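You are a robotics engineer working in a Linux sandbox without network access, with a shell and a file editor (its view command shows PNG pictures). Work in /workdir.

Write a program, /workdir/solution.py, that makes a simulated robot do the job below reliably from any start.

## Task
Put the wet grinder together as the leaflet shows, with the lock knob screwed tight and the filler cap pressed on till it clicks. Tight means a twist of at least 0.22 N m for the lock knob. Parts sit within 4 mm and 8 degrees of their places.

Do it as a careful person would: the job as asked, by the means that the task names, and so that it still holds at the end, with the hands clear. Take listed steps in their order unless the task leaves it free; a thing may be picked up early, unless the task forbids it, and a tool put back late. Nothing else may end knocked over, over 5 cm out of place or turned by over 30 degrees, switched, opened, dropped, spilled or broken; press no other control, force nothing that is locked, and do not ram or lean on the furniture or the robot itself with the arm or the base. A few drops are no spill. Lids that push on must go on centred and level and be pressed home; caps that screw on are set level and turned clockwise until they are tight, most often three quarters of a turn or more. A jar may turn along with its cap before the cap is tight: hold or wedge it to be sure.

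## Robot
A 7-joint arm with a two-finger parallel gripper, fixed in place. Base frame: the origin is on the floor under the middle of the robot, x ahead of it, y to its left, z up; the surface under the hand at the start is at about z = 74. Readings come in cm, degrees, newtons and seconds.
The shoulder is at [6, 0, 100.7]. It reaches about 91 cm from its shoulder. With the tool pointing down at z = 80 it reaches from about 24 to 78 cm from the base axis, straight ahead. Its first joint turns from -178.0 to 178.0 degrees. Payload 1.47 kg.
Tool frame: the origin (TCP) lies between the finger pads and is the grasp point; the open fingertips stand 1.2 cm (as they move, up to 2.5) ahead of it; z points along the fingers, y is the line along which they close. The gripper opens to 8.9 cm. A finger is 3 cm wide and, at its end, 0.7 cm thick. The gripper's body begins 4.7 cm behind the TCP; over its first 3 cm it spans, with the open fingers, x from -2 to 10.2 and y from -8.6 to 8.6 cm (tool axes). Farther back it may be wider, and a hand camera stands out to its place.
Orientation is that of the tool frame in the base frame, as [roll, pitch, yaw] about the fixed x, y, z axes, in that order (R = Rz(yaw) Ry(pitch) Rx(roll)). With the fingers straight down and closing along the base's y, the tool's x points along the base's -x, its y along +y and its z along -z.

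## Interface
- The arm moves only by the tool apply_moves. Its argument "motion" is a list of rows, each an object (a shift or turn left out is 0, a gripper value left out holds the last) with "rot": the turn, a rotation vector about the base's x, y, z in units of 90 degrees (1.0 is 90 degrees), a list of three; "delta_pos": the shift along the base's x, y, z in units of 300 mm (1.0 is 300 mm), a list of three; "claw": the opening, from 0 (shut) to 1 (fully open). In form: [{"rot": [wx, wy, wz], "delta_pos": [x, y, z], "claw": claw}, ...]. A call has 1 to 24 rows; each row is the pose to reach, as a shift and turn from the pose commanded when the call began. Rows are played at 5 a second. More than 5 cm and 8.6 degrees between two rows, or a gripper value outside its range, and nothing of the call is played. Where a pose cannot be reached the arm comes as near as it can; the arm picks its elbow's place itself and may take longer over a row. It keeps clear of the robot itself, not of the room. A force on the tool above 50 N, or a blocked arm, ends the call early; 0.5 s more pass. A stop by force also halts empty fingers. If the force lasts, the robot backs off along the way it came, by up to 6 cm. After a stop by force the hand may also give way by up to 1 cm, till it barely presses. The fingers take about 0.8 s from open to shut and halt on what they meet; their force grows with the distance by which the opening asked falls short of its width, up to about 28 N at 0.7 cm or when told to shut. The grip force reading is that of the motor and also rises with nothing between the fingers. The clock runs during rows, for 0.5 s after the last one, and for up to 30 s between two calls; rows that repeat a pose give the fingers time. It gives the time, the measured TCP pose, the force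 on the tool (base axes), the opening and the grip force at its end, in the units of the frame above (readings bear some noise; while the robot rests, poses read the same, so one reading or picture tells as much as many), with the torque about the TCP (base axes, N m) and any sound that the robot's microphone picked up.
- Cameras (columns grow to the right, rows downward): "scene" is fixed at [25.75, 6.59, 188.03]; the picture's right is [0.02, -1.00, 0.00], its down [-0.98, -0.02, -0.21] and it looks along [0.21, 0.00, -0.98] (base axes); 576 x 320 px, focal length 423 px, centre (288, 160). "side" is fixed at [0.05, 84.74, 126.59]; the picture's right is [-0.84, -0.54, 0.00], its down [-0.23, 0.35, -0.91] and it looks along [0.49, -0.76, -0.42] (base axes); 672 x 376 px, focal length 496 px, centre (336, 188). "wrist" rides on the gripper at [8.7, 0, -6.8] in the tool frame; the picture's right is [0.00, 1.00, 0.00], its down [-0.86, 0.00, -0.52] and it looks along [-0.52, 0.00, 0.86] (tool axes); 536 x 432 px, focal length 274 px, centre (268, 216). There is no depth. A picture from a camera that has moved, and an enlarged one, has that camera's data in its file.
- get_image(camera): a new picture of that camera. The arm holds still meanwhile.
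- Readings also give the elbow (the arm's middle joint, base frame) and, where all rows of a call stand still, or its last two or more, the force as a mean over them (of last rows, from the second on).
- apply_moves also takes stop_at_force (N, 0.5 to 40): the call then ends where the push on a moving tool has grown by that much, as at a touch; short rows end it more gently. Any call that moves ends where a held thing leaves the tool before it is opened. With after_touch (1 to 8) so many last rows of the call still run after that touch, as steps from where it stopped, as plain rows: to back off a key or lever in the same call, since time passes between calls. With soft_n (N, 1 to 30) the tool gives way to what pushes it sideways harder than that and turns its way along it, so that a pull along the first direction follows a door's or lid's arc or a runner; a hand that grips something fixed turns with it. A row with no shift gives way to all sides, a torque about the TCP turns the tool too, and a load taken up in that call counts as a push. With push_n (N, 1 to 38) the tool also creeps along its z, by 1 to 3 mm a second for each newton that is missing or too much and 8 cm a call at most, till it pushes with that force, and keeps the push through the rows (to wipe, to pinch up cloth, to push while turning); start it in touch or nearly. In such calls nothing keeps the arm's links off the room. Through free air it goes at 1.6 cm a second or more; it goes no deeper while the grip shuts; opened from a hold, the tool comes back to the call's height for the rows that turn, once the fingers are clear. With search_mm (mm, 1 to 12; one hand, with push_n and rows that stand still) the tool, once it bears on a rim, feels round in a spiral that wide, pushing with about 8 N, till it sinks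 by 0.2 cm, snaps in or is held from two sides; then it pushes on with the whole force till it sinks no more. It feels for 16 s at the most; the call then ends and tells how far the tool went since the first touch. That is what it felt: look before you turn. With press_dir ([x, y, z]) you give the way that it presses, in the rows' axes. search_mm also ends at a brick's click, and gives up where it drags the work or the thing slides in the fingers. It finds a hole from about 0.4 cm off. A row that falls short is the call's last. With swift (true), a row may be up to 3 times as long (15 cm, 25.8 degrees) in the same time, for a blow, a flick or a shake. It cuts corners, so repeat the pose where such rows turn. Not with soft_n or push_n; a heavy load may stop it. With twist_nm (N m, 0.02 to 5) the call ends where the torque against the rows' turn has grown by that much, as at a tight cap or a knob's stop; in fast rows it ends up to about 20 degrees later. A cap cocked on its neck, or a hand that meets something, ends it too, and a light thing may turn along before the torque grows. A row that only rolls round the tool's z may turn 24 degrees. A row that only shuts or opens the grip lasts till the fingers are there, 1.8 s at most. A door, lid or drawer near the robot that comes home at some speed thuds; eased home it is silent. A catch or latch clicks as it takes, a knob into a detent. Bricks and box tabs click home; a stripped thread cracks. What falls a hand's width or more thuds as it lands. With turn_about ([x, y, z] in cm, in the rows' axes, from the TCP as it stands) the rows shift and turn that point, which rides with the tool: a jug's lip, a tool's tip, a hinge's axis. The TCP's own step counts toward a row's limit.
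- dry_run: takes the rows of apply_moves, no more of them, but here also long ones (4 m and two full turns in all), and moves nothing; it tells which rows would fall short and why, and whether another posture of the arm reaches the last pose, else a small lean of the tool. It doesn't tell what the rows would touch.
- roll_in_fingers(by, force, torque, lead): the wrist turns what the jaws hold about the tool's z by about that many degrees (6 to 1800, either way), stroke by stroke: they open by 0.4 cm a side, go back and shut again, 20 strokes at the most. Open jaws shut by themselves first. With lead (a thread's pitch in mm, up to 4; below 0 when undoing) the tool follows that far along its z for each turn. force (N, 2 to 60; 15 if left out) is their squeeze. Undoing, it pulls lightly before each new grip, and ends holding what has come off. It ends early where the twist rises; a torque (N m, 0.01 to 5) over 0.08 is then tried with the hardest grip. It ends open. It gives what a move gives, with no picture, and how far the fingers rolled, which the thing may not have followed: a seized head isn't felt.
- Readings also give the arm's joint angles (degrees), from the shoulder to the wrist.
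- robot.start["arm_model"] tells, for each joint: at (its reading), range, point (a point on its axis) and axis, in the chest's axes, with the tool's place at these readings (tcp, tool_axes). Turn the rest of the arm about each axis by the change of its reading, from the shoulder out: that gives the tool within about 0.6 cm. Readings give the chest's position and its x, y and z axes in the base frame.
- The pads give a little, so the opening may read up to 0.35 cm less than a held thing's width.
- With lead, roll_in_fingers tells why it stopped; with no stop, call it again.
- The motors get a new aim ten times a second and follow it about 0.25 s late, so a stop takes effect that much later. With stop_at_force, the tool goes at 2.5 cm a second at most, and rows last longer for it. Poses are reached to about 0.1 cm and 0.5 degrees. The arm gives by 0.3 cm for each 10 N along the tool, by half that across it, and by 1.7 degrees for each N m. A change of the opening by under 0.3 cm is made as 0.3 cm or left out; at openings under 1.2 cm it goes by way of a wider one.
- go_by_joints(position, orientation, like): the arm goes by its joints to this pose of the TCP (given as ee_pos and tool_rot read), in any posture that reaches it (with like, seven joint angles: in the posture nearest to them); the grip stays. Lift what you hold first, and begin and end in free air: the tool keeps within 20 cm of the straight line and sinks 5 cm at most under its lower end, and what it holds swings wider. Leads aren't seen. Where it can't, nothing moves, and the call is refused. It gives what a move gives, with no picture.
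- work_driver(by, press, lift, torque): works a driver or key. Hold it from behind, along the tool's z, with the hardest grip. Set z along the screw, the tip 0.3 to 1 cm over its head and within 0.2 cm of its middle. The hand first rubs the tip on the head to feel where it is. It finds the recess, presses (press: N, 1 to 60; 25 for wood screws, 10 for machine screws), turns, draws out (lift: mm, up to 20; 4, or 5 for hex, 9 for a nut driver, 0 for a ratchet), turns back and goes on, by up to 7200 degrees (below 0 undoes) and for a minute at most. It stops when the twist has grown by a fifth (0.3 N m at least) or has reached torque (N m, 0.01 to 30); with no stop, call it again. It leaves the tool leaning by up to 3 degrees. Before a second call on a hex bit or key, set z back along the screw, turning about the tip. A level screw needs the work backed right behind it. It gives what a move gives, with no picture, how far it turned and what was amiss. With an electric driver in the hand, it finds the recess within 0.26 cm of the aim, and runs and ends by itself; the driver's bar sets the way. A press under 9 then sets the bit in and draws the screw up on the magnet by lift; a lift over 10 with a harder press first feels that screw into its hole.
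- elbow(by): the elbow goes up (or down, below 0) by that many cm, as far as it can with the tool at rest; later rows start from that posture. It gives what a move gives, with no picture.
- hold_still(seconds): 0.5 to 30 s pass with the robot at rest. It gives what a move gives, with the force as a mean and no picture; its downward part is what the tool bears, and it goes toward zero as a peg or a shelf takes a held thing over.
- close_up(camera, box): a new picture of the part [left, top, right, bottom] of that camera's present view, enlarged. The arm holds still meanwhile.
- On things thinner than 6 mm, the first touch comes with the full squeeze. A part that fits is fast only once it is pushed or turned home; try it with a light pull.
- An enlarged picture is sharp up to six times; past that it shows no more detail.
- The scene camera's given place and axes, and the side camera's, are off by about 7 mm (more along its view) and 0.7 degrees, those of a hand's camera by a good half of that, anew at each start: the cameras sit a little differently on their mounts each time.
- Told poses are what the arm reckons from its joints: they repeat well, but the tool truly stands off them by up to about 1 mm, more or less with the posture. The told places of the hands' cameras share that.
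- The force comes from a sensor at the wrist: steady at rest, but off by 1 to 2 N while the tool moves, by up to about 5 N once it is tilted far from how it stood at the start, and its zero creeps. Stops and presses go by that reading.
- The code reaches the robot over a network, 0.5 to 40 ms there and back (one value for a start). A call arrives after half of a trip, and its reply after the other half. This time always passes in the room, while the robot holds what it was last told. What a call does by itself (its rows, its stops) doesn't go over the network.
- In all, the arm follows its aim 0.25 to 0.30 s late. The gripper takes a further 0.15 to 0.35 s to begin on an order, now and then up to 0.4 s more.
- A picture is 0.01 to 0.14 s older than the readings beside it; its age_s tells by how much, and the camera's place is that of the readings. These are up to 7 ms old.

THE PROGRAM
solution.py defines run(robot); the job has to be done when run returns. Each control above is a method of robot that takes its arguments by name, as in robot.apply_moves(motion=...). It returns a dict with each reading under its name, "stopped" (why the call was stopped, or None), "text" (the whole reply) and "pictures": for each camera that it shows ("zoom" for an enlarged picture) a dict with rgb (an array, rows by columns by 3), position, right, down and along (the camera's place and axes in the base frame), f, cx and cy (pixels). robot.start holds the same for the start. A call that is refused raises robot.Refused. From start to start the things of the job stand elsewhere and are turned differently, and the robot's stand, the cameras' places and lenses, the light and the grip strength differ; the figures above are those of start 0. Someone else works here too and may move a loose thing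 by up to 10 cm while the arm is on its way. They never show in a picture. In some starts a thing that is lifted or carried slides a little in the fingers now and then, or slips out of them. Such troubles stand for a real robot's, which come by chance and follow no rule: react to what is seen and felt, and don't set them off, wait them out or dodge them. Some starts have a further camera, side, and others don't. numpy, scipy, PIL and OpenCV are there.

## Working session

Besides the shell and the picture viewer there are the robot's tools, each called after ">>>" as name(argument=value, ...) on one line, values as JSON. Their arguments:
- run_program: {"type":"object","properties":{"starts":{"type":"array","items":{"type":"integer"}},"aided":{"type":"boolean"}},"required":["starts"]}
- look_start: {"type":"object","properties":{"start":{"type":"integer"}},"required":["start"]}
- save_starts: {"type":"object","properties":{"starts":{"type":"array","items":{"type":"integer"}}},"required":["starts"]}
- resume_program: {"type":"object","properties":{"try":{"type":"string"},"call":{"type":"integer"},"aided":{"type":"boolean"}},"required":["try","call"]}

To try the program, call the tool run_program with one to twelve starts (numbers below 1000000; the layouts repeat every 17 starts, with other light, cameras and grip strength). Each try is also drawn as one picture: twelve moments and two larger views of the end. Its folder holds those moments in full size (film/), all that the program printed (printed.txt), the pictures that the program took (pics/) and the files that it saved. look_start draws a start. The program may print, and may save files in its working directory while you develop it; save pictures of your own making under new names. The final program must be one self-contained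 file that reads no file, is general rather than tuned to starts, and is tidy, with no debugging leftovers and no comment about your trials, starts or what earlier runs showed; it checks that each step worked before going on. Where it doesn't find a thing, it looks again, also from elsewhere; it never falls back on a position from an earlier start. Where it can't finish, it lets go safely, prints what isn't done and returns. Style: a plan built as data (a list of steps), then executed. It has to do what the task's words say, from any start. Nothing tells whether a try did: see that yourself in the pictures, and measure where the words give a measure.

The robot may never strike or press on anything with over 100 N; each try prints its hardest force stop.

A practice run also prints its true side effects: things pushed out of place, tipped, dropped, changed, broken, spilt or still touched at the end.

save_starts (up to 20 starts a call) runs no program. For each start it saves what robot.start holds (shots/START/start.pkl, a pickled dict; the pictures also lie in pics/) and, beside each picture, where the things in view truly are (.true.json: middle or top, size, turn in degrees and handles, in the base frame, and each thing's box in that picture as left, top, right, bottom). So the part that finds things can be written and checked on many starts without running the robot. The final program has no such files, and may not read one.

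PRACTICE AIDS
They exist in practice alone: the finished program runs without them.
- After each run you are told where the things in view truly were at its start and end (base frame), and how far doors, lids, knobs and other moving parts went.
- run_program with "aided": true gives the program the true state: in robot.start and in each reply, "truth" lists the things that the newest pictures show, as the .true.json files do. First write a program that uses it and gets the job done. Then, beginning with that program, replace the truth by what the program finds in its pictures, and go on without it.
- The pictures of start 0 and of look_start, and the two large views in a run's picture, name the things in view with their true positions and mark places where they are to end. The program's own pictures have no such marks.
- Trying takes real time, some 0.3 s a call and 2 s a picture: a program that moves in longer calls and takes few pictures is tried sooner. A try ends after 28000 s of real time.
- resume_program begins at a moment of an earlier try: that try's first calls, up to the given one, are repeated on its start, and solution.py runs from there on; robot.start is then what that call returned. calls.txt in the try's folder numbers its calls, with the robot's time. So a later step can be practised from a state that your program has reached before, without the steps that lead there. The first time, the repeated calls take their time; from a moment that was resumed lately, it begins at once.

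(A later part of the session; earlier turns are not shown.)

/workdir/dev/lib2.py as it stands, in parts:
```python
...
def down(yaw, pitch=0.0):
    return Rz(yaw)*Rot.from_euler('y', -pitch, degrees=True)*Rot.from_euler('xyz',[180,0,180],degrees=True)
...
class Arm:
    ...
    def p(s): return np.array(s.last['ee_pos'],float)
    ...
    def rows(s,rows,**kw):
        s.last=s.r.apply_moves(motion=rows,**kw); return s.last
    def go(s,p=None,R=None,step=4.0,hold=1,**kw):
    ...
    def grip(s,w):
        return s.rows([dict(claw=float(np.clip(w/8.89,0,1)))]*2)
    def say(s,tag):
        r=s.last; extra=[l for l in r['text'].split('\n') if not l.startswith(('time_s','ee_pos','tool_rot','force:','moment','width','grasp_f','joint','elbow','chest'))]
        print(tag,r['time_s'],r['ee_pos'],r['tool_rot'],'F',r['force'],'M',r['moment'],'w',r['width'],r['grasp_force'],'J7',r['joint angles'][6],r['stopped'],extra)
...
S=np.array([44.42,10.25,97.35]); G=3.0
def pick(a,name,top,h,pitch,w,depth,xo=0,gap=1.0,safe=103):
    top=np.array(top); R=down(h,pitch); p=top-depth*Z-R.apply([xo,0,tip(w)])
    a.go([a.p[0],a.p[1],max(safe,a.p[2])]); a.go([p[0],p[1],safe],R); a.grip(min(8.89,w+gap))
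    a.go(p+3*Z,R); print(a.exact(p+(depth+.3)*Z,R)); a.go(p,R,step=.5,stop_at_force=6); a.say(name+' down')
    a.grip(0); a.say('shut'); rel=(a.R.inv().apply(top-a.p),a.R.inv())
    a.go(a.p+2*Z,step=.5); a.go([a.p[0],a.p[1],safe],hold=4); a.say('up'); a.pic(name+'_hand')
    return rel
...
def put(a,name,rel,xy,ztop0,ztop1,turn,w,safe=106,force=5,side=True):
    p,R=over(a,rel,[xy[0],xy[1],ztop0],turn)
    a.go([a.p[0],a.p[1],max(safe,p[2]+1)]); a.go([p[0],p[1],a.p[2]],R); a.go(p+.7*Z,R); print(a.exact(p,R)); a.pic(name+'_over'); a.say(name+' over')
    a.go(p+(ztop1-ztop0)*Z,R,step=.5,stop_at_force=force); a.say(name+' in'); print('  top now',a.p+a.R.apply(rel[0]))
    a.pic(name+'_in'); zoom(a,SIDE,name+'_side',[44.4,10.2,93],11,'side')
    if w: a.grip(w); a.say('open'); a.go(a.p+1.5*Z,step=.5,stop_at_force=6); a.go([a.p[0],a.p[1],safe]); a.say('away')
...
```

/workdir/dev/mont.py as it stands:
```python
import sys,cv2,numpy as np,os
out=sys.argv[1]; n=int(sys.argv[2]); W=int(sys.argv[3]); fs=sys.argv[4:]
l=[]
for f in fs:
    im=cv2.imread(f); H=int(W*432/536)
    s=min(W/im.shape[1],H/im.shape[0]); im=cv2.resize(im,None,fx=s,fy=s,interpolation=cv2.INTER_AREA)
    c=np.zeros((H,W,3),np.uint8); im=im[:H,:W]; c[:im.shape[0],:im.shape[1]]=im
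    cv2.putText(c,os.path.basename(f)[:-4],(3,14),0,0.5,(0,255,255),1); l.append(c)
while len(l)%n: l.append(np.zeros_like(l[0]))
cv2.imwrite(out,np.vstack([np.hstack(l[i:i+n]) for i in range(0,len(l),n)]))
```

>>> resume_program(try="runs/012_start0", call=312)

```text
start 0: the program ran to its end; ended at 643 s after 63 calls; force stops 0; side effects: none; picture: runs/014_start0/film.png
truly, at the start (base frame, cm): wet grinder middle [49.3, 10.5, 85.6], turned -87.0 degrees; drive ring middle [60.3, -9.5, 75.0], turned -91.0 degrees; grinder drum middle [39.8, 37.6, 79.4], turned -88.0 degrees; nylon washer middle [60.2, -21.0, 75.4], turned -91.0 degrees; roller holder middle [51.3, -10.9, 77.3], turned -91.0 degrees; roller stone middle [36.3, -9.6, 78.2], turned -91.0 degrees; batter wiper middle [43.3, -10.0, 77.7], turned 179.0 degrees; roller stone middle [36.2, -18.9, 78.2], turned -91.0 degrees; batter wiper middle [43.2, -18.0, 77.7], turned 179.0 degrees; pressure plate middle [51.7, -20.1, 75.2], turned -91.0 degrees; steel spring middle [59.8, -15.8, 75.3], turned -91.0 degrees; drum lid middle [63.5, 37.2, 77.9], turned -94.0 degrees; lock knob middle [67.8, -10.1, 75.5], turned -91.0 degrees; filler cap middle [67.4, -19.6, 75.1], turned -91.0 degrees; teal tray middle [51.3, -14.9, 76.7], turned -91.0 degrees
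truly, at the end (base frame, cm): wet grinder middle [49.3, 10.5, 85.6], turned -87.0 degrees; grinder drum middle [44.4, 10.2, 88.1], turned -87.0 degrees; roller holder middle [44.3, 10.3, 89.4], turned -93.0 degrees; roller stone middle [44.3, 5.2, 88.3], turned -88.0 degrees; batter wiper middle [50.3, 10.0, 88.1], turned -93.0 degrees; roller stone middle [44.3, 15.3, 88.3], turned 92.0 degrees; batter wiper middle [38.3, 10.5, 88.1], turned 87.0 degrees; pressure plate middle [44.2, 10.3, 93.2], turned -88.0 degrees; drum lid middle [63.5, 37.2, 77.9], turned -94.0 degrees; lock knob middle [44.3, 10.3, 97.0], turned 153.0 degrees; filler cap middle [67.4, -19.6, 75.1], turned -91.0 degrees; teal tray middle [51.2, -14.9, 76.7], turned -91.0 degrees
, -0.6], 'mean force': [-0.57, 0.29, -0.73], 'moment': [-0.05, -0.11, 0.0], 'width': 5.72, 'grasp_force': 0.1, 'joint angles': [7.1, -15.2, 7.7, 127.2, 1.0, 68.0, 15.8], 'elbow': [3.31, 0.41, 130.3], 'chest position': [0.0, -0.02, 100.7], 'chest axes': [[1.0, 0.0, 0.0], [0.0, 1.0, 0.0], [0.0, 0.0, 1.0]], 'fingers rolled': 720.0, 'strokes': 6}
roll 556.3 [44.32, 10.3, 99.66] [-179.5, 0.3, 178.3] F [-0.8, 0.4, -0.5] M [-0.06, -0.13, 0.0] w 5.72 0.1 J7 175.6 None ['mean force: [-1.38, 0.19, -0.26]', 'fingers rolled: 720.0', 'strokes: 5']
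{'stopped': None, 'time_s': 556.3, 'ee_pos': [44.32, 10.3, 99.66], 'tool_rot': [-179.5, 0.3, 178.3], 'force': [-0.8, 0.4, -0.5], 'mean force': [-1.38, 0.19, -0.26], 'moment': [-0.06, -0.13, 0.0], 'width': 5.72, 'grasp_force': 0.1, 'joint angles': [-50.1, -29.6, 55.5, 126.6, 24.7, 72.6, 175.6], 'elbow': [1.71, 11.9, 127.59], 'chest position': [0.0, -0.02, 100.7], 'chest axes': [[1.0, 0.0, 0.0], [0.0, 1.0, 0.0], [0.0, 0.0, 1.0]], 'fingers rolled': 720.0, 'strokes': 5}
roll 610.0 [44.33, 10.28, 99.33] [179.4, 0.1, 177.9] F [-0.7, 0.3, -0.5] M [-0.04, -0.12, 0.0] w 5.72 0.1 J7 175.0 None ['mean force: [-0.6, 0.22, -0.58]', 'fingers rolled: 720.0', 'strokes: 5']
{'stopped': None, 'time_s': 610.0, 'ee_pos': [44.33, 10.28, 99.33], 'tool_rot': [179.4, 0.1, 177.9], 'force': [-0.7, 0.3, -0.5], 'mean force': [-0.6, 0.22, -0.58], 'moment': [-0.04, -0.12, 0.0], 'width': 5.72, 'grasp_force': 0.1, 'joint angles': [-50.5, -29.5, 55.5, 127.0, 25.7, 72.4, 175.0], 'elbow': [1.8, 11.9, 127.71], 'chest position': [0.0, -0.02, 100.7], 'chest axes': [[1.0, 0.0, 0.0], [0.0, 1.0, 0.0], [0.0, 0.0, 1.0]], 'fingers rolled': 720.0, 'strokes': 5}
roll 638.3 [44.31, 10.31, 99.31] [-179.9, 0.2, -71.2] F [-0.7, 0.3, -0.7] M [-0.04, -0.13, 0.0] w 5.65 0.2 J7 76.8 the twist at the wrist rose to the torque asked for ['mean force: [-0.65, 0.22, -0.66]', 'fingers rolled: 88.0', 'strokes: 3', 'stopped: the twist at the wrist rose to the torque asked for']
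{'stopped': 'the twist at the wrist rose to the torque asked for', 'time_s': 638.3, 'ee_pos': [44.31, 10.31, 99.31], 'tool_rot': [-179.9, 0.2, -71.2], 'force': [-0.7, 0.3, -0.7], 'mean force': [-0.65, 0.22, -0.66], 'moment': [-0.04, -0.13, 0.0], 'width': 5.65, 'grasp_force': 0.2, 'joint angles': [-22.3, -18.3, 33.4, 127.9, 11.0, 67.8, 76.8], 'elbow': [2.5, 4.61, 129.89], 'chest position': [0.0, -0.02, 100.7], 'chest axes': [[1.0, 0.0, 0.0], [0.0, 1.0, 0.0], [0.0, 0.0, 1.0]], 'fingers rolled': 88.0, 'strokes': 3}
```

```bash
cd /workdir; grep -v "^{" runs/014_start0/printed.txt | cut -c1-280; cd runs/014_start0; python3 ../../dev/mont.py /tmp/m.png 3 500 knob_side.png roll_side0.png roll_side2.png end_side.png roll3.png knob_z.png
```

```text
start 401.8 [44.42, 10.26, 100.19] [179.4, 0.9, -0.4] F [-0.3, 0.3, -0.4] M [-0.04, -0.06, 0.01] w 0.0 22.8 J7 14.3 None ['mean force: [-0.32, 0.35, -0.49]']
[ 0.03 -0.01 -0.01]
spring down 414.2 [59.88, -15.78, 77.43] [179.9, 0.2, 0.1] F [-0.6, 0.3, -0.7] M [-0.03, -0.1, 0.01] w 2.66 0.0 J7 -20.6 None []
shut 415.7 [59.88, -15.79, 77.43] [-179.6, 0.2, 0.1] F [-0.5, 0.3, -0.7] M [-0.03, -0.1, 0.02] w 1.8 28.1 J7 -21.1 None ['mean force: [-0.48, 0.34, -0.72]']
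up 419.8 [59.89, -15.82, 102.99] [-179.6, 0.2, 0.1] F [-0.7, 0.4, -1.0] M [-0.05, -0.12, 0.01] w 1.76 27.9 J7 -18.5 None ['mean force: [-0.76, 0.41, -0.61]']
[0.01 0.02 0.  ]
spring over 426.2 [44.42, 10.34, 100.73] [-179.4, 0.1, 0.5] F [-0.8, 0.3, -1.0] M [-0.03, -0.13, 0.01] w 1.76 28.2 J7 12.4 None []
spring in 428.7 [44.43, 10.35, 97.09] [-179.4, 0.1, 0.0] F [-0.8, 0.4, -0.3] M [-0.04, -0.1, 0.01] w 1.76 28.0 J7 13.0 stopped in row 10: the force on the tool changed by as much as was asked; the commanded pose now lies on the row's line, as far along as the tool got ["stopped i
  top now [44.44 10.29 95.91]
open 430.1 [44.43, 10.35, 97.08] [-179.4, 0.1, 0.0] F [-0.6, 0.4, -0.8] M [-0.04, -0.11, 0.01] w 2.63 0.1 J7 13.0 None ['mean force: [-0.61, 0.39, -0.62]']
away 432.6 [44.41, 10.35, 106.06] [-179.4, 0.0, 0.0] F [-0.6, 0.2, -0.7] M [-0.02, -0.1, 0.0] w 2.63 0.1 J7 13.0 None []
[0.09 0.07 0.  ]
knob down 442.7 [67.94, -10.09, 77.86] [179.6, -0.1, -0.7] F [-0.5, 0.3, -0.7] M [-0.03, -0.09, 0.0] w 4.75 0.0 J7 -10.1 None []
shut 444.6 [67.95, -10.09, 77.89] [179.6, -0.1, -0.7] F [-0.4, 0.5, -0.3] M [-0.02, -0.1, 0.0] w 3.82 27.8 J7 -10.1 None ['mean force: [-0.51, 0.44, -0.4]']
up 448.7 [67.97, -10.1, 103.02] [179.6, -0.1, -0.7] F [-0.7, 0.4, -1.2] M [-0.05, -0.13, 0.0] w 3.82 27.7 J7 -9.5 None ['mean force: [-0.83, 0.39, -0.79]']
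[ 0.03  0.06 -0.01]
knob over 455.2 [44.4, 10.32, 101.15] [179.5, -0.1, -0.7] F [-0.6, 0.5, -0.9] M [-0.07, -0.11, 0.01] w 3.82 28.3 J7 14.5 None []
knob in 456.6 [44.45, 10.29, 100.1] [179.6, -0.2, -0.7] F [-0.6, 0.2, 0.2] M [-0.03, -0.12, 0.0] w 3.82 27.6 J7 14.5 stopped in row 4: the force on the tool changed by as much as was asked; the commanded pose now lies on the row's line, as far along as the tool got ["stopped in r
  top now [44.5  10.28 98.99]
roll 511.1 [44.31, 10.33, 99.92] [179.0, -0.2, -1.6] F [-0.6, 0.3, -0.6] M [-0.05, -0.11, 0.0] w 5.72 0.1 J7 15.8 None ['mean force: [-0.57, 0.29, -0.73]', 'fingers rolled: 720.0', 'strokes: 6']
roll 556.3 [44.32, 10.3, 99.66] [-179.5, 0.3, 178.3] F [-0.8, 0.4, -0.5] M [-0.06, -0.13, 0.0] w 5.72 0.1 J7 175.6 None ['mean force: [-1.38, 0.19, -0.26]', 'fingers rolled: 720.0', 'strokes: 5']
roll 610.0 [44.33, 10.28, 99.33] [179.4, 0.1, 177.9] F [-0.7, 0.3, -0.5] M [-0.04, -0.12, 0.0] w 5.72 0.1 J7 175.0 None ['mean force: [-0.6, 0.22, -0.58]', 'fingers rolled: 720.0', 'strokes: 5']
roll 638.3 [44.31, 10.31, 99.31] [-179.9, 0.2, -71.2] F [-0.7, 0.3, -0.7] M [-0.04, -0.13, 0.0] w 5.65 0.2 J7 76.8 the twist at the wrist rose to the torque asked for ['mean force: [-0.65, 0.22, -0.66]', 'fingers rolled: 88.0', 'strokes: 3', 'stopped: the twist at the wrist rose 
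```

View /tmp/m.png

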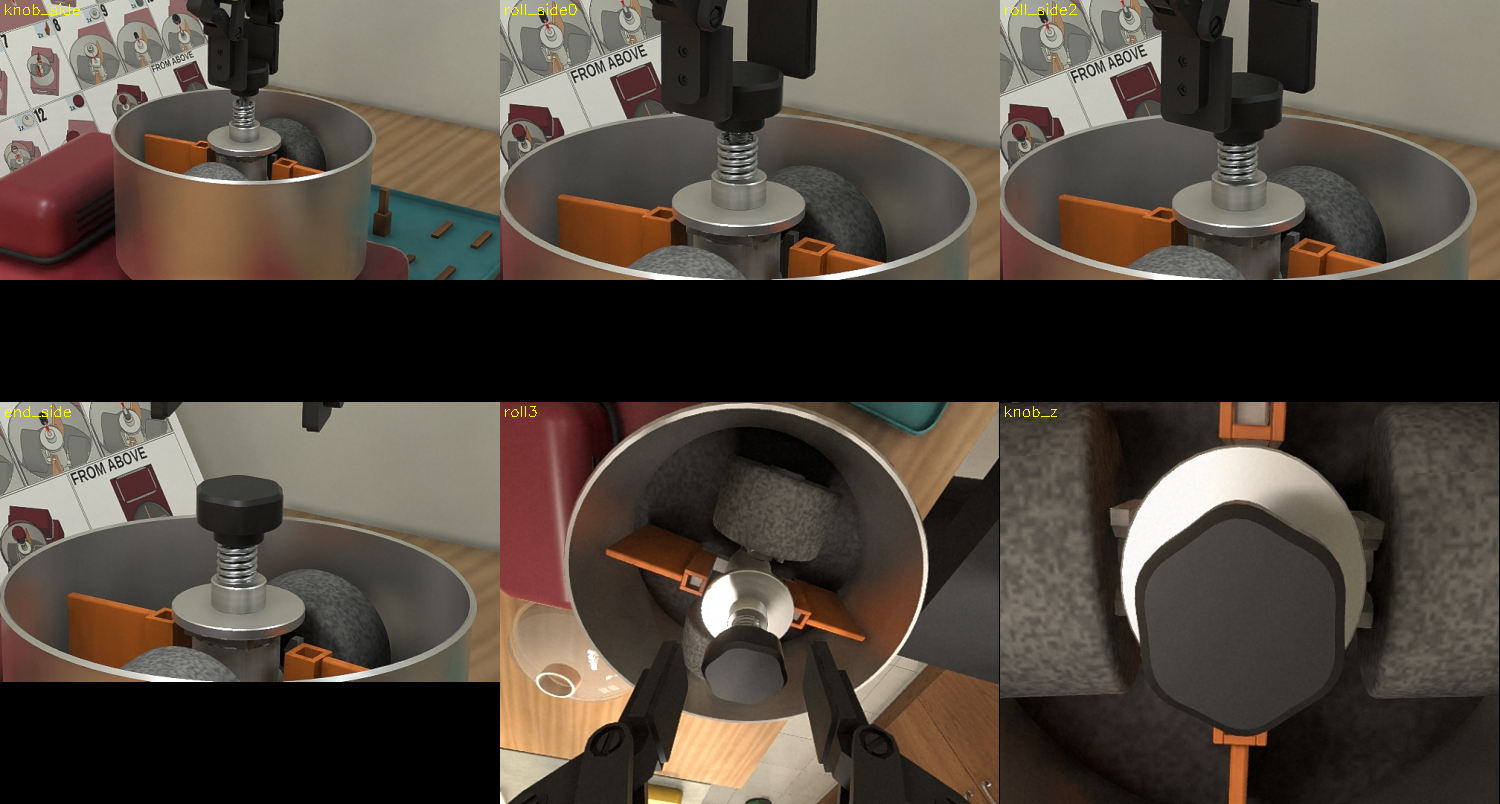

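```bash
cd /workdir; grep -n roll runs/014_start0/calls.txt; cat dev/lib2.py dev/vis0.py > solution.py; cat >> solution.py <<'EOF'
def tr(robot):
    t=robot.get_image(camera='wrist')['truth']
    return ' '.join('%s %s %s'%(x['name'].split()[-1],x['centre'],x['yaw']) for x in t if x['name'].split()[-1] in('holder','knob','wiper','plate','spring'))
def run(robot):
    a=Arm(robot)
    a.last=robot.hold_still(seconds=0.5); a.say('start')
    a.go([a.p[0],a.p[1],106]); a.grip(3)
    rel=pick(a,'spring',[59.891,-15.856,76.25],180,0,1.8,1.3)
    put(a,'spring',rel,S,S[2]+2.2,95.5,0,2.6)
    rel=pick(a,'knob',[68.0,-10.1,76.78],179.3,0,3.8,1.3)
    put(a,'knob',rel,S,S[2]+2.7,96.5,0,0)
    print(tr(robot))
    a.last=robot.roll_in_fingers(by=1800,force=25,torque=0.07,lead=1.25); a.say('roll'); print(tr(robot))
    a.last=robot.roll_in_fingers(by=1800,force=25,torque=0.07,lead=1.25); a.say('roll'); print(tr(robot))
    a.go(a.p,down(250)); a.grip(0); a.say('g')
    for i in range(30):
        a.go(a.p,down(250-4*(i+1)),hold=2); print(a.last['tool_rot'],a.last['moment'],a.last['force'],tr(robot))
        if abs(a.last['moment'][2])>.5: break
    a.grip(5.5);print(tr(robot))
EOF
```

```text
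359:359 511.1 s roll_in_fingers
362:362 556.3 s roll_in_fingers
365:365 610.0 s roll_in_fingers
368:368 638.3 s roll_in_fingers
```

>>> resume_program(try="runs/012_start0", call=312, aided=true)

```text
start 0: the program ran to its end; ended at 634 s after 115 calls; force stops 0; side effects: none; picture: runs/015_start0/film.png
truly, at the start (base frame, cm): wet grinder middle [49.3, 10.5, 85.6], turned -87.0 degrees; drive ring middle [60.3, -9.5, 75.0], turned -91.0 degrees; grinder drum middle [39.8, 37.6, 79.4], turned -88.0 degrees; nylon washer middle [60.2, -21.0, 75.4], turned -91.0 degrees; roller holder middle [51.3, -10.9, 77.3], turned -91.0 degrees; roller stone middle [36.3, -9.6, 78.2], turned -91.0 degrees; batter wiper middle [43.3, -10.0, 77.7], turned 179.0 degrees; roller stone middle [36.2, -18.9, 78.2], turned -91.0 degrees; batter wiper middle [43.2, -18.0, 77.7], turned 179.0 degrees; pressure plate middle [51.7, -20.1, 75.2], turned -91.0 degrees; steel spring middle [59.8, -15.8, 75.3], turned -91.0 degrees; drum lid middle [63.5, 37.2, 77.9], turned -94.0 degrees; lock knob middle [67.8, -10.1, 75.5], turned -91.0 degrees; filler cap middle [67.4, -19.6, 75.1], turned -91.0 degrees; teal tray middle [51.3, -14.9, 76.7], turned -91.0 degrees
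truly, at the end (base frame, cm): wet grinder middle [49.3, 10.5, 85.6], turned -87.0 degrees; grinder drum middle [44.4, 10.2, 88.1], turned -86.0 degrees; roller holder middle [44.3, 10.2, 89.4], turned -87.0 degrees; roller stone middle [44.5, 5.2, 88.3], turned -88.0 degrees; batter wiper middle [50.3, 10.5, 88.1], turned -87.0 degrees; roller stone middle [44.0, 15.3, 88.3], turned 93.0 degrees; batter wiper middle [38.3, 9.9, 88.1], turned 93.0 degrees; pressure plate middle [44.3, 10.2, 93.2], turned -82.0 degrees; steel spring middle [44.3, 10.3, 95.0], turned -91.0 degrees; drum lid middle [63.5, 37.2, 77.9], turned -94.0 degrees; lock knob middle [44.3, 10.3, 97.1], turned -47.0 degrees; filler cap middle [67.4, -19.6, 75.1], turned -91.0 degrees; teal tray middle [51.2, -14.9, 76.7], turned -91.0 degrees
wiper [38.3, 9.9, 88.1] 93.0 plate [44.3, 10.2, 93.2] -82.0 spring [44.3, 10.3, 95.0] -91.0 knob [44.3, 10.3, 97.2] -11.0
[-179.9, 0.0, -18.2] [-0.03, -0.12, 0.01] [-0.7, 0.4, -0.7] holder [44.3, 10.2, 89.4] -87.0 wiper [50.3, 10.5, 88.1] -87.0 wiper [38.3, 9.9, 88.1] 93.0 plate [44.3, 10.2, 93.2] -82.0 spring [44.3, 10.3, 95.0] -91.0 knob [44.3, 10.3, 97.1] -15.0
[-179.9, 0.0, -22.0] [-0.03, -0.14, 0.01] [-0.7, 0.3, -0.5] holder [44.3, 10.2, 89.4] -87.0 wiper [50.3, 10.5, 88.1] -87.0 wiper [38.3, 9.9, 88.1] 93.0 plate [44.3, 10.2, 93.2] -82.0 spring [44.3, 10.3, 95.0] -91.0 knob [44.3, 10.3, 97.1] -19.0
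[-179.9, 0.0, -26.0] [0.0, -0.1, 0.02] [-0.4, -0.1, -0.6] holder [44.3, 10.2, 89.4] -87.0 wiper [50.3, 10.5, 88.1] -87.0 wiper [38.3, 9.9, 88.1] 93.0 plate [44.3, 10.2, 93.2] -82.0 spring [44.3, 10.3, 95.0] -91.0 knob [44.3, 10.3, 97.1] -23.0
[-179.9, 0.0, -29.8] [-0.01, -0.1, 0.02] [-0.5, 0.0, -0.5] holder [44.3, 10.2, 89.4] -87.0 wiper [50.3, 10.5, 88.1] -87.0 wiper [38.3, 9.9, 88.1] 93.0 plate [44.3, 10.2, 93.2] -82.0 spring [44.3, 10.3, 95.0] -91.0 knob [44.3, 10.3, 97.1] -26.0
[-179.9, 0.0, -34.0] [-0.01, -0.12, 0.0] [-0.7, 0.3, -0.6] holder [44.3, 10.2, 89.4] -87.0 wiper [50.3, 10.5, 88.1] -87.0 wiper [38.3, 9.9, 88.1] 93.0 plate [44.3, 10.2, 93.2] -82.0 spring [44.3, 10.3, 95.0] -91.0 knob [44.3, 10.3, 97.1] -31.0
[180.0, -0.1, -38.2] [-0.07, -0.12, 0.01] [-0.6, 0.5, -0.6] holder [44.3, 10.2, 89.4] -87.0 wiper [50.3, 10.5, 88.1] -87.0 wiper [38.3, 9.9, 88.1] 93.0 plate [44.3, 10.2, 93.2] -82.0 spring [44.3, 10.3, 95.0] -91.0 knob [44.3, 10.3, 97.1] -35.0
[179.9, 0.1, -42.0] [0.05, -0.12, 0.0] [-0.9, 0.0, -0.3] holder [44.3, 10.2, 89.4] -87.0 wiper [50.3, 10.5, 88.1] -87.0 wiper [38.3, 9.9, 88.1] 93.0 plate [44.3, 10.2, 93.2] -82.0 spring [44.3, 10.3, 95.0] -91.0 knob [44.3, 10.3, 97.1] -39.0
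[180.0, 0.1, -45.9] [0.0, -0.13, 0.02] [-0.7, 0.0, -0.5] holder [44.3, 10.2, 89.4] -87.0 wiper [50.3, 10.5, 88.1] -87.0 wiper [38.3, 9.9, 88.1] 93.0 plate [44.3, 10.2, 93.2] -82.0 spring [44.3, 10.3, 95.0] -91.0 knob [44.3, 10.3, 97.1] -43.0
[179.9, -0.2, -49.9] [0.1, -0.19, 0.03] [-1.1, 0.2, -0.5] holder [44.3, 10.2, 89.4] -87.0 wiper [50.3, 10.5, 88.1] -87.0 wiper [38.3, 9.9, 88.1] 93.0 plate [44.3, 10.2, 93.2] -82.0 spring [44.3, 10.3, 95.0] -91.0 knob [44.3, 10.3, 97.1] -47.0
holder [44.3, 10.2, 89.4] -87.0 wiper [50.3, 10.5, 88.1] -87.0 wiper [38.3, 9.9, 88.1] 93.0 plate [44.3, 10.2, 93.2] -82.0 spring [44.3, 10.3, 95.0] -91.0 knob [44.3, 10.3, 97.1] -47.0
```

```bash
cd /workdir; tail -n +16 $(ls -d runs/* | tail -1)/printed.txt | cut -c1-330
```

```text
[ 0.02  0.03 -0.02]
knob over 454.5 [44.5, 10.31, 101.17] [179.7, 0.1, -0.8] F [-0.6, 0.4, -0.8] M [-0.04, -0.11, 0.01] w 3.74 27.2 J7 14.5 None []
knob in 456.0 [44.56, 10.31, 100.1] [179.7, 0.1, -0.8] F [-1.1, 0.3, 0.1] M [-0.06, -0.11, -0.01] w 3.74 28.3 J7 14.5 stopped in row 5: the force on the tool changed by as much as was asked; the commanded pose now lies on the row's line, as far along as the tool got ["stopped in row 5: the force on the tool changed by as much as
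  top now [44.5  10.28 98.96]
holder [44.3, 10.2, 89.4] -87.0 wiper [50.3, 10.5, 88.1] -87.0 wiper [38.3, 9.9, 88.1] 93.0 plate [44.3, 10.2, 93.2] -82.0 spring [44.3, 10.3, 95.0] -91.0 knob [44.3, 10.3, 97.8] -82.0
roll 515.4 [44.28, 10.28, 99.79] [-179.9, -0.1, -150.9] F [-0.6, 0.3, -0.7] M [-0.03, -0.11, 0.01] w 5.65 0.0 J7 160.1 None ['mean force: [-0.51, 0.23, -0.65]', 'fingers rolled: 870.0', 'strokes: 6']
holder [44.3, 10.2, 89.4] -87.0 wiper [50.3, 10.5, 88.1] -87.0 wiper [38.3, 9.9, 88.1] 93.0 plate [44.3, 10.2, 93.2] -82.0 spring [44.3, 10.3, 95.0] -91.0 knob [44.3, 10.3, 97.4] 129.0
roll 592.0 [44.31, 10.34, 99.6] [179.3, -0.1, -28.8] F [-0.7, 0.6, -0.6] M [-0.07, -0.13, 0.0] w 5.62 0.1 J7 41.9 None ['mean force: [-0.66, 0.46, -0.53]', 'fingers rolled: 779.0', 'strokes: 7']
holder [44.3, 10.2, 89.4] -87.0 wiper [50.3, 10.5, 88.1] -87.0 wiper [38.3, 9.9, 88.1] 93.0 plate [44.3, 10.2, 93.2] -82.0 spring [44.3, 10.3, 95.0] -91.0 knob [44.3, 10.3, 97.2] 73.0
g 597.2 [44.31, 10.3, 99.65] [179.8, 0.1, 70.1] F [-0.9, 0.6, -0.5] M [-0.07, -0.15, 0.0] w 3.74 27.9 J7 -54.9 None ['mean force: [-1.05, 0.54, -0.35]']
[179.8, 0.1, 66.0] [-0.04, -0.11, 0.01] [-0.5, 0.4, -0.5] holder [44.3, 10.2, 89.4] -87.0 wiper [50.3, 10.5, 88.1] -87.0 wiper [38.3, 9.9, 88.1] 93.0 plate [44.3, 10.2, 93.2] -82.0 spring [44.3, 10.3, 95.0] -91.0 knob [44.3, 10.3, 97.2] 69.0
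[179.9, -0.1, 61.8] [-0.14, -0.36, 0.03] [-1.3, 0.8, -0.7] holder [44.3, 10.2, 89.4] -87.0 wiper [50.3, 10.5, 88.1] -87.0 wiper [38.3, 9.9, 88.1] 93.0 plate [44.3, 10.2, 93.2] -82.0 spring [44.3, 10.3, 95.0] -91.0 knob [44.3, 10.3, 97.2] 65.0
[180.0, -0.1, 58.0] [-0.15, -0.22, -0.01] [-0.8, 0.5, -0.6] holder [44.3, 10.2, 89.4] -87.0 wiper [50.3, 10.5, 88.1] -87.0 wiper [38.3, 9.9, 88.1] 93.0 plate [44.3, 10.2, 93.2] -82.0 spring [44.3, 10.3, 95.0] -91.0 knob [44.3, 10.3, 97.2] 61.0
[180.0, 0.1, 54.2] [-0.05, -0.1, 0.01] [-0.7, 0.2, -0.6] holder [44.3, 10.2, 89.4] -87.0 wiper [50.3, 10.5, 88.1] -87.0 wiper [38.3, 9.9, 88.1] 93.0 plate [44.3, 10.2, 93.2] -82.0 spring [44.3, 10.3, 95.0] -91.0 knob [44.3, 10.3, 97.2] 58.0
[-179.9, 0.0, 49.9] [-0.11, -0.28, 0.0] [-1.0, 0.5, -0.6] holder [44.3, 10.2, 89.4] -87.0 wiper [50.3, 10.5, 88.1] -87.0 wiper [38.3, 9.9, 88.1] 93.0 plate [44.3, 10.2, 93.2] -82.0 spring [44.3, 10.3, 95.0] -91.0 knob [44.3, 10.3, 97.2] 53.0
[180.0, 0.0, 46.1] [-0.04, -0.11, -0.01] [-0.7, 0.5, -0.6] holder [44.3, 10.2, 89.4] -87.0 wiper [50.3, 10.5, 88.1] -87.0 wiper [38.3, 9.9, 88.1] 93.0 plate [44.3, 10.2, 93.2] -82.0 spring [44.3, 10.3, 95.0] -91.0 knob [44.3, 10.3, 97.2] 50.0
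[-180.0, 0.0, 42.1] [-0.05, -0.14, 0.02] [-0.8, 0.4, -0.6] holder [44.3, 10.2, 89.4] -87.0 wiper [50.3, 10.5, 88.1] -87.0 wiper [38.3, 9.9, 88.1] 93.0 plate [44.3, 10.2, 93.2] -82.0 spring [44.3, 10.3, 95.0] -91.0 knob [44.3, 10.3, 97.2] 46.0
[180.0, 0.0, 37.8] [-0.03, -0.12, 0.02] [-0.6, -0.1, -0.5] holder [44.3, 10.2, 89.4] -87.0 wiper [50.3, 10.5, 88.1] -87.0 wiper [38.3, 9.9, 88.1] 93.0 plate [44.3, 10.2, 93.2] -82.0 spring [44.3, 10.3, 95.0] -91.0 knob [44.3, 10.3, 97.2] 41.0
[180.0, 0.0, 33.9] [-0.03, -0.14, 0.0] [-0.8, 0.3, -0.5] holder [44.3, 10.2, 89.4] -87.0 wiper [50.3, 10.5, 88.1] -87.0 wiper [38.3, 9.9, 88.1] 93.0 plate [44.3, 10.2, 93.2] -82.0 spring [44.3, 10.3, 95.0] -91.0 knob [44.3, 10.3, 97.2] 37.0
[-180.0, 0.0, 30.1] [-0.03, -0.14, 0.0] [-0.8, 0.5, -0.6] holder [44.3, 10.2, 89.4] -87.0 wiper [50.3, 10.5, 88.1] -87.0 wiper [38.3, 9.9, 88.1] 93.0 plate [44.3, 10.2, 93.2] -82.0 spring [44.3, 10.3, 95.0] -91.0 knob [44.3, 10.3, 97.2] 34.0
[-180.0, 0.0, 26.1] [-0.03, -0.12, 0.0] [-0.6, 0.3, -0.5] holder [44.3, 10.2, 89.4] -87.0 wiper [50.3, 10.5, 88.1] -87.0 wiper [38.3, 9.9, 88.1] 93.0 plate [44.3, 10.2, 93.2] -82.0 spring [44.3, 10.3, 95.0] -91.0 knob [44.3, 10.3, 97.2] 30.0
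[-180.0, 0.0, 22.1] [-0.02, -0.11, 0.02] [-0.6, 0.0, -0.6] holder [44.3, 10.2, 89.4] -87.0 wiper [50.3, 10.5, 88.1] -87.0 wiper [38.3, 9.9, 88.1] 93.0 plate [44.3, 10.2, 93.2] -82.0 spring [44.3, 10.3, 95.0] -91.0 knob [44.3, 10.3, 97.2] 25.0
[-180.0, 0.0, 18.0] [-0.02, -0.08, 0.03] [-0.4, 0.2, -0.5] holder [44.3, 10.2, 89.4] -87.0 wiper [50.3, 10.5, 88.1] -87.0 wiper [38.3, 9.9, 88.1] 93.0 plate [44.3, 10.2, 93.2] -82.0 spring [44.3, 10.3, 95.0] -91.0 knob [44.3, 10.3, 97.2] 21.0
[-180.0, 0.0, 13.9] [-0.02, -0.09, 0.0] [-0.5, 0.5, -0.5] holder [44.3, 10.2, 89.4] -87.0 wiper [50.3, 10.5, 88.1] -87.0 wiper [38.3, 9.9, 88.1] 93.0 plate [44.3, 10.2, 93.2] -82.0 spring [44.3, 10.3, 95.0] -91.0 knob [44.3, 10.3, 97.2] 17.0
[180.0, 0.0, 10.0] [-0.02, -0.08, 0.01] [-0.4, 0.3, -0.6] holder [44.3, 10.2, 89.4] -87.0 wiper [50.3, 10.5, 88.1] -87.0 wiper [38.3, 9.9, 88.1] 93.0 plate [44.3, 10.2, 93.2] -82.0 spring [44.3, 10.3, 95.0] -91.0 knob [44.3, 10.3, 97.2] 13.0
[180.0, 0.0, 5.9] [0.0, -0.09, 0.01] [-0.4, -0.1, -0.5] holder [44.3, 10.2, 89.4] -87.0 wiper [50.3, 10.5, 88.1] -87.0 wiper [38.3, 9.9, 88.1] 93.0 plate [44.3, 10.2, 93.2] -82.0 spring [44.3, 10.3, 95.0] -91.0 knob [44.3, 10.3, 97.2] 9.0
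[180.0, 0.0, 2.1] [-0.02, -0.11, 0.01] [-0.6, 0.1, -0.6] holder [44.3, 10.2, 89.4] -87.0 wiper [50.3, 10.5, 88.1] -87.0 wiper [38.3, 9.9, 88.1] 93.0 plate [44.3, 10.2, 93.2] -82.0 spring [44.3, 10.3, 95.0] -91.0 knob [44.3, 10.3, 97.2] 5.0
[-180.0, 0.0, -2.2] [-0.01, -0.12, 0.02] [-0.6, 0.4, -0.6] holder [44.3, 10.2, 89.4] -87.0 wiper [50.3, 10.5, 88.1] -87.0 wiper [38.3, 9.9, 88.1] 93.0 plate [44.3, 10.2, 93.2] -82.0 spring [44.3, 10.3, 95.0] -91.0 knob [44.3, 10.3, 97.2] 1.0
[-180.0, 0.0, -6.1] [-0.04, -0.11, 0.02] [-0.6, 0.4, -0.5] holder [44.3, 10.2, 89.4] -87.0 wiper [50.3, 10.5, 88.1] -87.0 wiper [38.3, 9.9, 88.1] 93.0 plate [44.3, 10.2, 93.2] -82.0 spring [44.3, 10.3, 95.0] -91.0 knob [44.3, 10.3, 97.2] -3.0
[180.0, 0.0, -9.6] [-0.03, -0.12, 0.01] [-0.6, 0.0, -0.6] holder [44.3, 10.2, 89.4] -87.0 wiper [50.3, 10.5, 88.1] -87.0 wiper [38.3, 9.9, 88.1] 93.0 plate [44.3, 10.2, 93.2] -82.0 spring [44.3, 10.3, 95.0] -91.0 knob [44.3, 10.3, 97.2] -6.0
[180.0, 0.0, -14.0] [-0.03, -0.13, 0.01] [-0.6, 0.1, -0.6] holder [44.3, 10.2, 89.4] -87.0 wiper [50.3, 10.5, 88.1] -87.0 wiper [38.3, 9.9, 88.1] 93.0 plate [44.3, 10.2, 93.2] -82.0 spring [44.3, 10.3, 95.0] -91.0 knob [44.3, 10.3, 97.2] -11.0
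[-179.9, 0.0, -18.2] [-0.03, -0.12, 0.01] [-0.7, 0.4, -0.7] holder [44.3, 10.2, 89.4] -87.0 wiper [50.3, 10.5, 88.1] -87.0 wiper [38.3, 9.9, 88.1] 93.0 plate [44.3, 10.2, 93.2] -82.0 spring [44.3, 10.3, 95.0] -91.0 knob [44.3, 10.3, 97.1] -15.0
[-179.9, 0.0, -22.0] [-0.03, -0.14, 0.01] [-0.7, 0.3, -0.5] holder [44.3, 10.2, 89.4] -87.0 wiper [50.3, 10.5, 88.1] -87.0 wiper [38.3, 9.9, 88.1] 93.0 plate [44.3, 10.2, 93.2] -82.0 spring [44.3, 10.3, 95.0] -91.0 knob [44.3, 10.3, 97.1] -19.0
[-179.9, 0.0, -26.0] [0.0, -0.1, 0.02] [-0.4, -0.1, -0.6] holder [44.3, 10.2, 89.4] -87.0 wiper [50.3, 10.5, 88.1] -87.0 wiper [38.3, 9.9, 88.1] 93.0 plate [44.3, 10.2, 93.2] -82.0 spring [44.3, 10.3, 95.0] -91.0 knob [44.3, 10.3, 97.1] -23.0
[-179.9, 0.0, -29.8] [-0.01, -0.1, 0.02] [-0.5, 0.0, -0.5] holder [44.3, 10.2, 89.4] -87.0 wiper [50.3, 10.5, 88.1] -87.0 wiper [38.3, 9.9, 88.1] 93.0 plate [44.3, 10.2, 93.2] -82.0 spring [44.3, 10.3, 95.0] -91.0 knob [44.3, 10.3, 97.1] -26.0
[-179.9, 0.0, -34.0] [-0.01, -0.12, 0.0] [-0.7, 0.3, -0.6] holder [44.3, 10.2, 89.4] -87.0 wiper [50.3, 10.5, 88.1] -87.0 wiper [38.3, 9.9, 88.1] 93.0 plate [44.3, 10.2, 93.2] -82.0 spring [44.3, 10.3, 95.0] -91.0 knob [44.3, 10.3, 97.1] -31.0
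[180.0, -0.1, -38.2] [-0.07, -0.12, 0.01] [-0.6, 0.5, -0.6] holder [44.3, 10.2, 89.4] -87.0 wiper [50.3, 10.5, 88.1] -87.0 wiper [38.3, 9.9, 88.1] 93.0 plate [44.3, 10.2, 93.2] -82.0 spring [44.3, 10.3, 95.0] -91.0 knob [44.3, 10.3, 97.1] -35.0
[179.9, 0.1, -42.0] [0.05, -0.12, 0.0] [-0.9, 0.0, -0.3] holder [44.3, 10.2, 89.4] -87.0 wiper [50.3, 10.5, 88.1] -87.0 wiper [38.3, 9.9, 88.1] 93.0 plate [44.3, 10.2, 93.2] -82.0 spring [44.3, 10.3, 95.0] -91.0 knob [44.3, 10.3, 97.1] -39.0
[180.0, 0.1, -45.9] [0.0, -0.13, 0.02] [-0.7, 0.0, -0.5] holder [44.3, 10.2, 89.4] -87.0 wiper [50.3, 10.5, 88.1] -87.0 wiper [38.3, 9.9, 88.1] 93.0 plate [44.3, 10.2, 93.2] -82.0 spring [44.3, 10.3, 95.0] -91.0 knob [44.3, 10.3, 97.1] -43.0
[179.9, -0.2, -49.9] [0.1, -0.19, 0.03] [-1.1, 0.2, -0.5] holder [44.3, 10.2, 89.4] -87.0 wiper [50.3, 10.5, 88.1] -87.0 wiper [38.3, 9.9, 88.1] 93.0 plate [44.3, 10.2, 93.2] -82.0 spring [44.3, 10.3, 95.0] -91.0 knob [44.3, 10.3, 97.1] -47.0
holder [44.3, 10.2, 89.4] -87.0 wiper [50.3, 10.5, 88.1] -87.0 wiper [38.3, 9.9, 88.1] 93.0 plate [44.3, 10.2, 93.2] -82.0 spring [44.3, 10.3, 95.0] -91.0 knob [44.3, 10.3, 97.1] -47.0
```

```bash
cd /workdir; tail -1 runs/015_start0/calls.txt; cat dev/lib2.py dev/vis0.py > solution.py; cat >> solution.py <<'EOF'
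def tr(robot):
    t=robot.get_image(camera='wrist')['truth']
    return ' '.join('%s %s'%(x['name'].split()[-1][0],x['yaw']) for x in t if x['name'].split()[-1] in('holder','knob','wiper','plate','spring'))
def run(robot):
    a=Arm(robot)
    a.last=robot.hold_still(seconds=0.5); print(tr(robot))
    P=np.array([44.32,10.3,99.45])
    for k in range(5):
        a.grip(5.5); a.go(P,down(280)); a.grip(0)
        r=a.go(P-.05*Z,down(80),twist_nm=0.05); print(r['stopped'],r['tool_rot'],r['moment'],tr(robot))
        if r['stopped']: break
    a.grip(5.5); a.go(P,down(280)); a.grip(0)
    for i in range(40):
        a.go(a.p,down(280-3*(i+1)),hold=2); print(a.last['tool_rot'][2],a.last['moment'][2],tr(robot))
        if abs(a.last['moment'][2])>.45: break
    a.grip(5.5);print(tr(robot))
EOF
```

```text
427 633.6 s get_image
```

>>> resume_program(try="runs/015_start0", call=427, aided=true)

```text
start 0: the program ran to its end; ended at 709 s after 95 calls; force stops 0; side effects: none; picture: runs/016_start0/film.png
truly, at the start (base frame, cm): wet grinder middle [49.3, 10.5, 85.6], turned -87.0 degrees; drive ring middle [60.3, -9.5, 75.0], turned -91.0 degrees; grinder drum middle [39.8, 37.6, 79.4], turned -88.0 degrees; nylon washer middle [60.2, -21.0, 75.4], turned -91.0 degrees; roller holder middle [51.3, -10.9, 77.3], turned -91.0 degrees; roller stone middle [36.3, -9.6, 78.2], turned -91.0 degrees; batter wiper middle [43.3, -10.0, 77.7], turned 179.0 degrees; roller stone middle [36.2, -18.9, 78.2], turned -91.0 degrees; batter wiper middle [43.2, -18.0, 77.7], turned 179.0 degrees; pressure plate middle [51.7, -20.1, 75.2], turned -91.0 degrees; steel spring middle [59.8, -15.8, 75.3], turned -91.0 degrees; drum lid middle [63.5, 37.2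, 77.9], turned -94.0 degrees; lock knob middle [67.8, -10.1, 75.5], turned -91.0 degrees; filler cap middle [67.4, -19.6, 75.1], turned -91.0 degrees; teal tray middle [51.3, -14.9, 76.7], turned -91.0 degrees
truly, at the end (base frame, cm): wet grinder middle [49.3, 10.5, 85.6], turned -87.0 degrees; grinder drum middle [44.4, 10.2, 88.1], turned -88.0 degrees; roller holder middle [44.3, 10.3, 89.4], turned -93.0 degrees; roller stone middle [44.2, 5.2, 88.3], turned -89.0 degrees; batter wiper middle [50.3, 9.9, 88.1], turned -93.0 degrees; roller stone middle [44.4, 15.3, 88.3], turned 92.0 degrees; batter wiper middle [38.3, 10.6, 88.1], turned 87.0 degrees; pressure plate middle [44.3, 10.3, 93.2], turned -90.0 degrees; steel spring middle [44.3, 10.3, 94.9], turned -99.0 degrees; drum lid middle [63.5, 37.2, 77.9], turned -94.0 degrees; lock knob middle [44.3, 10.3, 97.0], turned -145.0 degrees; filler cap middle [67.4, -19.6, 75.1], turned -91.0 degrees; teal tray middle [51.2, -14.9, 76.7], turned -91.0 degrees
w by the amount asked; the commanded pose is now the measured one [179.9, -0.2, -92.7] [-0.03, -0.14, -0.03] h -87.0 w -87.0 w 93.0 p -83.0 s -91.0 k -26.0
97.1 0.04 h -88.0 w -88.0 w 92.0 p -83.0 s -91.0 k -29.0
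93.9 0.04 h -88.0 w -88.0 w 92.0 p -83.0 s -91.0 k -32.0
91.2 0.04 h -88.0 w -88.0 w 92.0 p -83.0 s -91.0 k -35.0
88.0 0.05 h -88.0 w -88.0 w 92.0 p -83.0 s -92.0 k -38.0
85.0 0.04 h -88.0 w -88.0 w 92.0 p -83.0 s -92.0 k -41.0
82.0 0.04 h -88.0 w -88.0 w 92.0 p -83.0 s -92.0 k -44.0
78.7 0.03 h -88.0 w -88.0 w 92.0 p -83.0 s -92.0 k -47.0
76.0 0.04 h -88.0 w -88.0 w 92.0 p -83.0 s -92.0 k -50.0
73.1 0.03 h -88.0 w -88.0 w 92.0 p -83.0 s -92.0 k -53.0
70.0 0.05 h -88.0 w -88.0 w 92.0 p -83.0 s -93.0 k -56.0
67.1 0.04 h -88.0 w -88.0 w 92.0 p -84.0 s -93.0 k -59.0
63.8 0.06 h -88.0 w -88.0 w 92.0 p -84.0 s -93.0 k -62.0
61.4 0.05 h -88.0 w -88.0 w 92.0 p -84.0 s -93.0 k -65.0
57.9 0.06 h -89.0 w -89.0 w 91.0 p -84.0 s -93.0 k -68.0
54.9 0.06 h -89.0 w -89.0 w 91.0 p -84.0 s -93.0 k -71.0
52.0 0.03 h -89.0 w -89.0 w 91.0 p -84.0 s -94.0 k -74.0
49.2 0.06 h -89.0 w -89.0 w 91.0 p -84.0 s -94.0 k -77.0
45.9 0.05 h -89.0 w -89.0 w 91.0 p -85.0 s -94.0 k -80.0
42.8 0.01 h -89.0 w -89.0 w 91.0 p -85.0 s -94.0 k -83.0
40.0 0.06 h -90.0 w -90.0 w 90.0 p -85.0 s -94.0 k -86.0
37.0 0.05 h -90.0 w -90.0 w 90.0 p -85.0 s -95.0 k -89.0
34.3 0.09 h -90.0 w -90.0 w 90.0 p -85.0 s -95.0 k -92.0
30.9 0.07 h -90.0 w -90.0 w 90.0 p -86.0 s -95.0 k -95.0
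27.8 0.07 h -90.0 w -90.0 w 90.0 p -86.0 s -95.0 k -98.0
25.1 0.08 h -91.0 w -91.0 w 89.0 p -86.0 s -95.0 k -101.0
22.3 0.06 h -91.0 w -91.0 w 89.0 p -86.0 s -96.0 k -103.0
19.0 0.08 h -91.0 w -91.0 w 89.0 p -86.0 s -96.0 k -107.0
16.0 0.06 h -91.0 w -91.0 w 89.0 p -87.0 s -96.0 k -110.0
12.7 0.06 h -91.0 w -91.0 w 89.0 p -87.0 s -97.0 k -113.0
9.9 0.06 h -92.0 w -92.0 w 88.0 p -87.0 s -97.0 k -116.0
7.3 0.07 h -92.0 w -92.0 w 88.0 p -88.0 s -97.0 k -118.0
3.8 0.07 h -92.0 w -92.0 w 88.0 p -88.0 s -98.0 k -121.0
1.1 0.11 h -93.0 w -93.0 w 87.0 p -89.0 s -98.0 k -124.0
-2.0 0.08 h -93.0 w -93.0 w 87.0 p -89.0 s -98.0 k -127.0
-5.0 0.11 h -93.0 w -93.0 w 87.0 p -89.0 s -99.0 k -130.0
-8.0 0.14 h -93.0 w -93.0 w 87.0 p -89.0 s -99.0 k -133.0
-11.0 0.12 h -93.0 w -93.0 w 87.0 p -89.0 s -99.0 k -136.0
-13.9 0.12 h -94.0 w -94.0 w 86.0 p -90.0 s -99.0 k -139.0
-17.1 0.12 h -94.0 w -94.0 w 86.0 p -90.0 s -99.0 k -142.0
-20.0 0.17 h -94.0 w -94.0 w 86.0 p -90.0 s -99.0 k -145.0
h -93.0 w -93.0 w 87.0 p -90.0 s -99.0 k -145.0
```

```bash
cd /workdir; cat dev/lib2.py dev/vis0.py > solution.py; cat >> solution.py <<'EOF'
def tr(robot):
    t=robot.get_image(camera='wrist')['truth']
    return ' '.join('%s %s'%(x['name'].split()[-1][0],x['yaw']) for x in t if x['name'].split()[-1] in('holder','knob','wiper','plate','spring'))
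def run(robot):
    a=Arm(robot)
    a.last=robot.hold_still(seconds=0.5); print(tr(robot))
    P=np.array([44.32,10.3,99.45])
    for k in range(5):
        a.grip(5.5); a.go(P,down(315)); a.grip(0); t=a.last['time_s']
        r=a.rows([dict(rot=[0,0,-16*i/90],delta_pos=[0,0,-.125*16*i/360/30]) for i in range(1,17)],twist_nm=0.28); print(r['time_s']-t,r['stopped'],r['tool_rot'],r['moment'],r['joint angles'],tr(robot))
        if r['stopped']: break
    for i in range(3):
        a.last=robot.hold_still(seconds=0.5); print(a.last['moment'],tr(robot))
    a.grip(5.5);print(a.last['moment'],tr(robot))
    a.go(P,down(250)); a.grip(0); print(a.last['moment'])
    for i in range(8):
        a.go(a.p,down(250-1*(i+1)),hold=2); print(a.last['tool_rot'][2],a.last['moment'][2],tr(robot))
        if abs(a.last['moment'][2])>.4: break
    a.grip(5.5);print(tr(robot))
EOF
```

```text
(no output)
```

>>> resume_program(try="runs/015_start0", call=427, aided=true)

```text
start 0: the program ran to its end; ended at 677 s after 42 calls; force stops 0; side effects: none; picture: runs/017_start0/film.png
truly, at the start (base frame, cm): wet grinder middle [49.3, 10.5, 85.6], turned -87.0 degrees; drive ring middle [60.3, -9.5, 75.0], turned -91.0 degrees; grinder drum middle [39.8, 37.6, 79.4], turned -88.0 degrees; nylon washer middle [60.2, -21.0, 75.4], turned -91.0 degrees; roller holder middle [51.3, -10.9, 77.3], turned -91.0 degrees; roller stone middle [36.3, -9.6, 78.2], turned -91.0 degrees; batter wiper middle [43.3, -10.0, 77.7], turned 179.0 degrees; roller stone middle [36.2, -18.9, 78.2], turned -91.0 degrees; batter wiper middle [43.2, -18.0, 77.7], turned 179.0 degrees; pressure plate middle [51.7, -20.1, 75.2], turned -91.0 degrees; steel spring middle [59.8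, -15.8, 75.3], turned -91.0 degrees; drum lid middle [63.5, 37.2, 77.9], turned -94.0 degrees; lock knob middle [67.8, -10.1, 75.5], turned -91.0 degrees; filler cap middle [67.4, -19.6, 75.1], turned -91.0 degrees; teal tray middle [51.3, -14.9, 76.7], turned -91.0 degrees
truly, at the end (base frame, cm): wet grinder middle [49.3, 10.5, 85.6], turned -87.0 degrees; grinder drum middle [44.4, 10.2, 88.1], turned -88.0 degrees; roller holder middle [44.3, 10.3, 89.4], turned -93.0 degrees; roller stone middle [44.3, 5.2, 88.3], turned -89.0 degrees; batter wiper middle [50.3, 9.9, 88.1], turned -93.0 degrees; roller stone middle [44.4, 15.3, 88.3], turned 92.0 degrees; batter wiper middle [38.3, 10.5, 88.1], turned 87.0 degrees; pressure plate middle [44.3, 10.3, 93.2], turned -89.0 degrees; steel spring middle [44.3, 10.3, 94.9], turned -97.0 degrees; drum lid middle [63.5, 37.2, 77.9], turned -94.0 degrees; lock knob middle [44.3, 10.3, 97.0], turned -177.0 degrees; filler cap middle [67.4, -19.6, 75.1], turned -91.0 degrees; teal tray middle [51.2, -14.9, 76.7], turned -91.0 degrees
h -87.0 w -87.0 w 93.0 p -82.0 s -91.0 k 166.0
3.7000000000000455 None [179.9, -0.1, -121.0] [0.02, -0.12, 0.03] [-19.3, -17.5, 31.0, 127.8, 9.6, 67.8, 127.8] h -88.0 w -88.0 w 92.0 p -83.0 s -91.0 k -89.0
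3.0 stopped in row 6: the torque grew by the amount asked; the commanded pose is now the measured one [180.0, -0.2, 54.4] [-0.04, -0.09, -0.11] [2.4, -15.4, 11.4, 128.1, 3.4, 66.9, -42.3] h -90.0 w -90.0 w 90.0 p -85.0 s -93.0 k -169.0
[0.02, -0.06, -0.04] h -90.0 w -90.0 w 90.0 p -85.0 s -93.0 k -169.0
[0.0, -0.09, -0.03] h -90.0 w -90.0 w 90.0 p -85.0 s -93.0 k -169.0
[-0.01, -0.12, -0.04] h -89.0 w -89.0 w 91.0 p -85.0 s -93.0 k -169.0
[-0.03, -0.12, 0.0] h -89.0 w -89.0 w 91.0 p -85.0 s -93.0 k -169.0
[-0.09, -0.29, 0.02]
69.5 0.11 h -90.0 w -90.0 w 90.0 p -85.0 s -94.0 k -170.0
67.9 0.13 h -90.0 w -90.0 w 90.0 p -86.0 s -94.0 k -171.0
67.1 0.14 h -91.0 w -91.0 w 89.0 p -86.0 s -95.0 k -172.0
65.7 0.15 h -91.0 w -91.0 w 89.0 p -87.0 s -95.0 k -173.0
65.3 0.16 h -91.0 w -91.0 w 89.0 p -87.0 s -96.0 k -174.0
63.9 0.14 h -92.0 w -92.0 w 88.0 p -88.0 s -96.0 k -175.0
63.1 0.15 h -92.0 w -92.0 w 88.0 p -88.0 s -97.0 k -176.0
62.1 0.15 h -93.0 w -93.0 w 87.0 p -89.0 s -97.0 k -177.0
h -93.0 w -93.0 w 87.0 p -89.0 s -97.0 k -177.0
```

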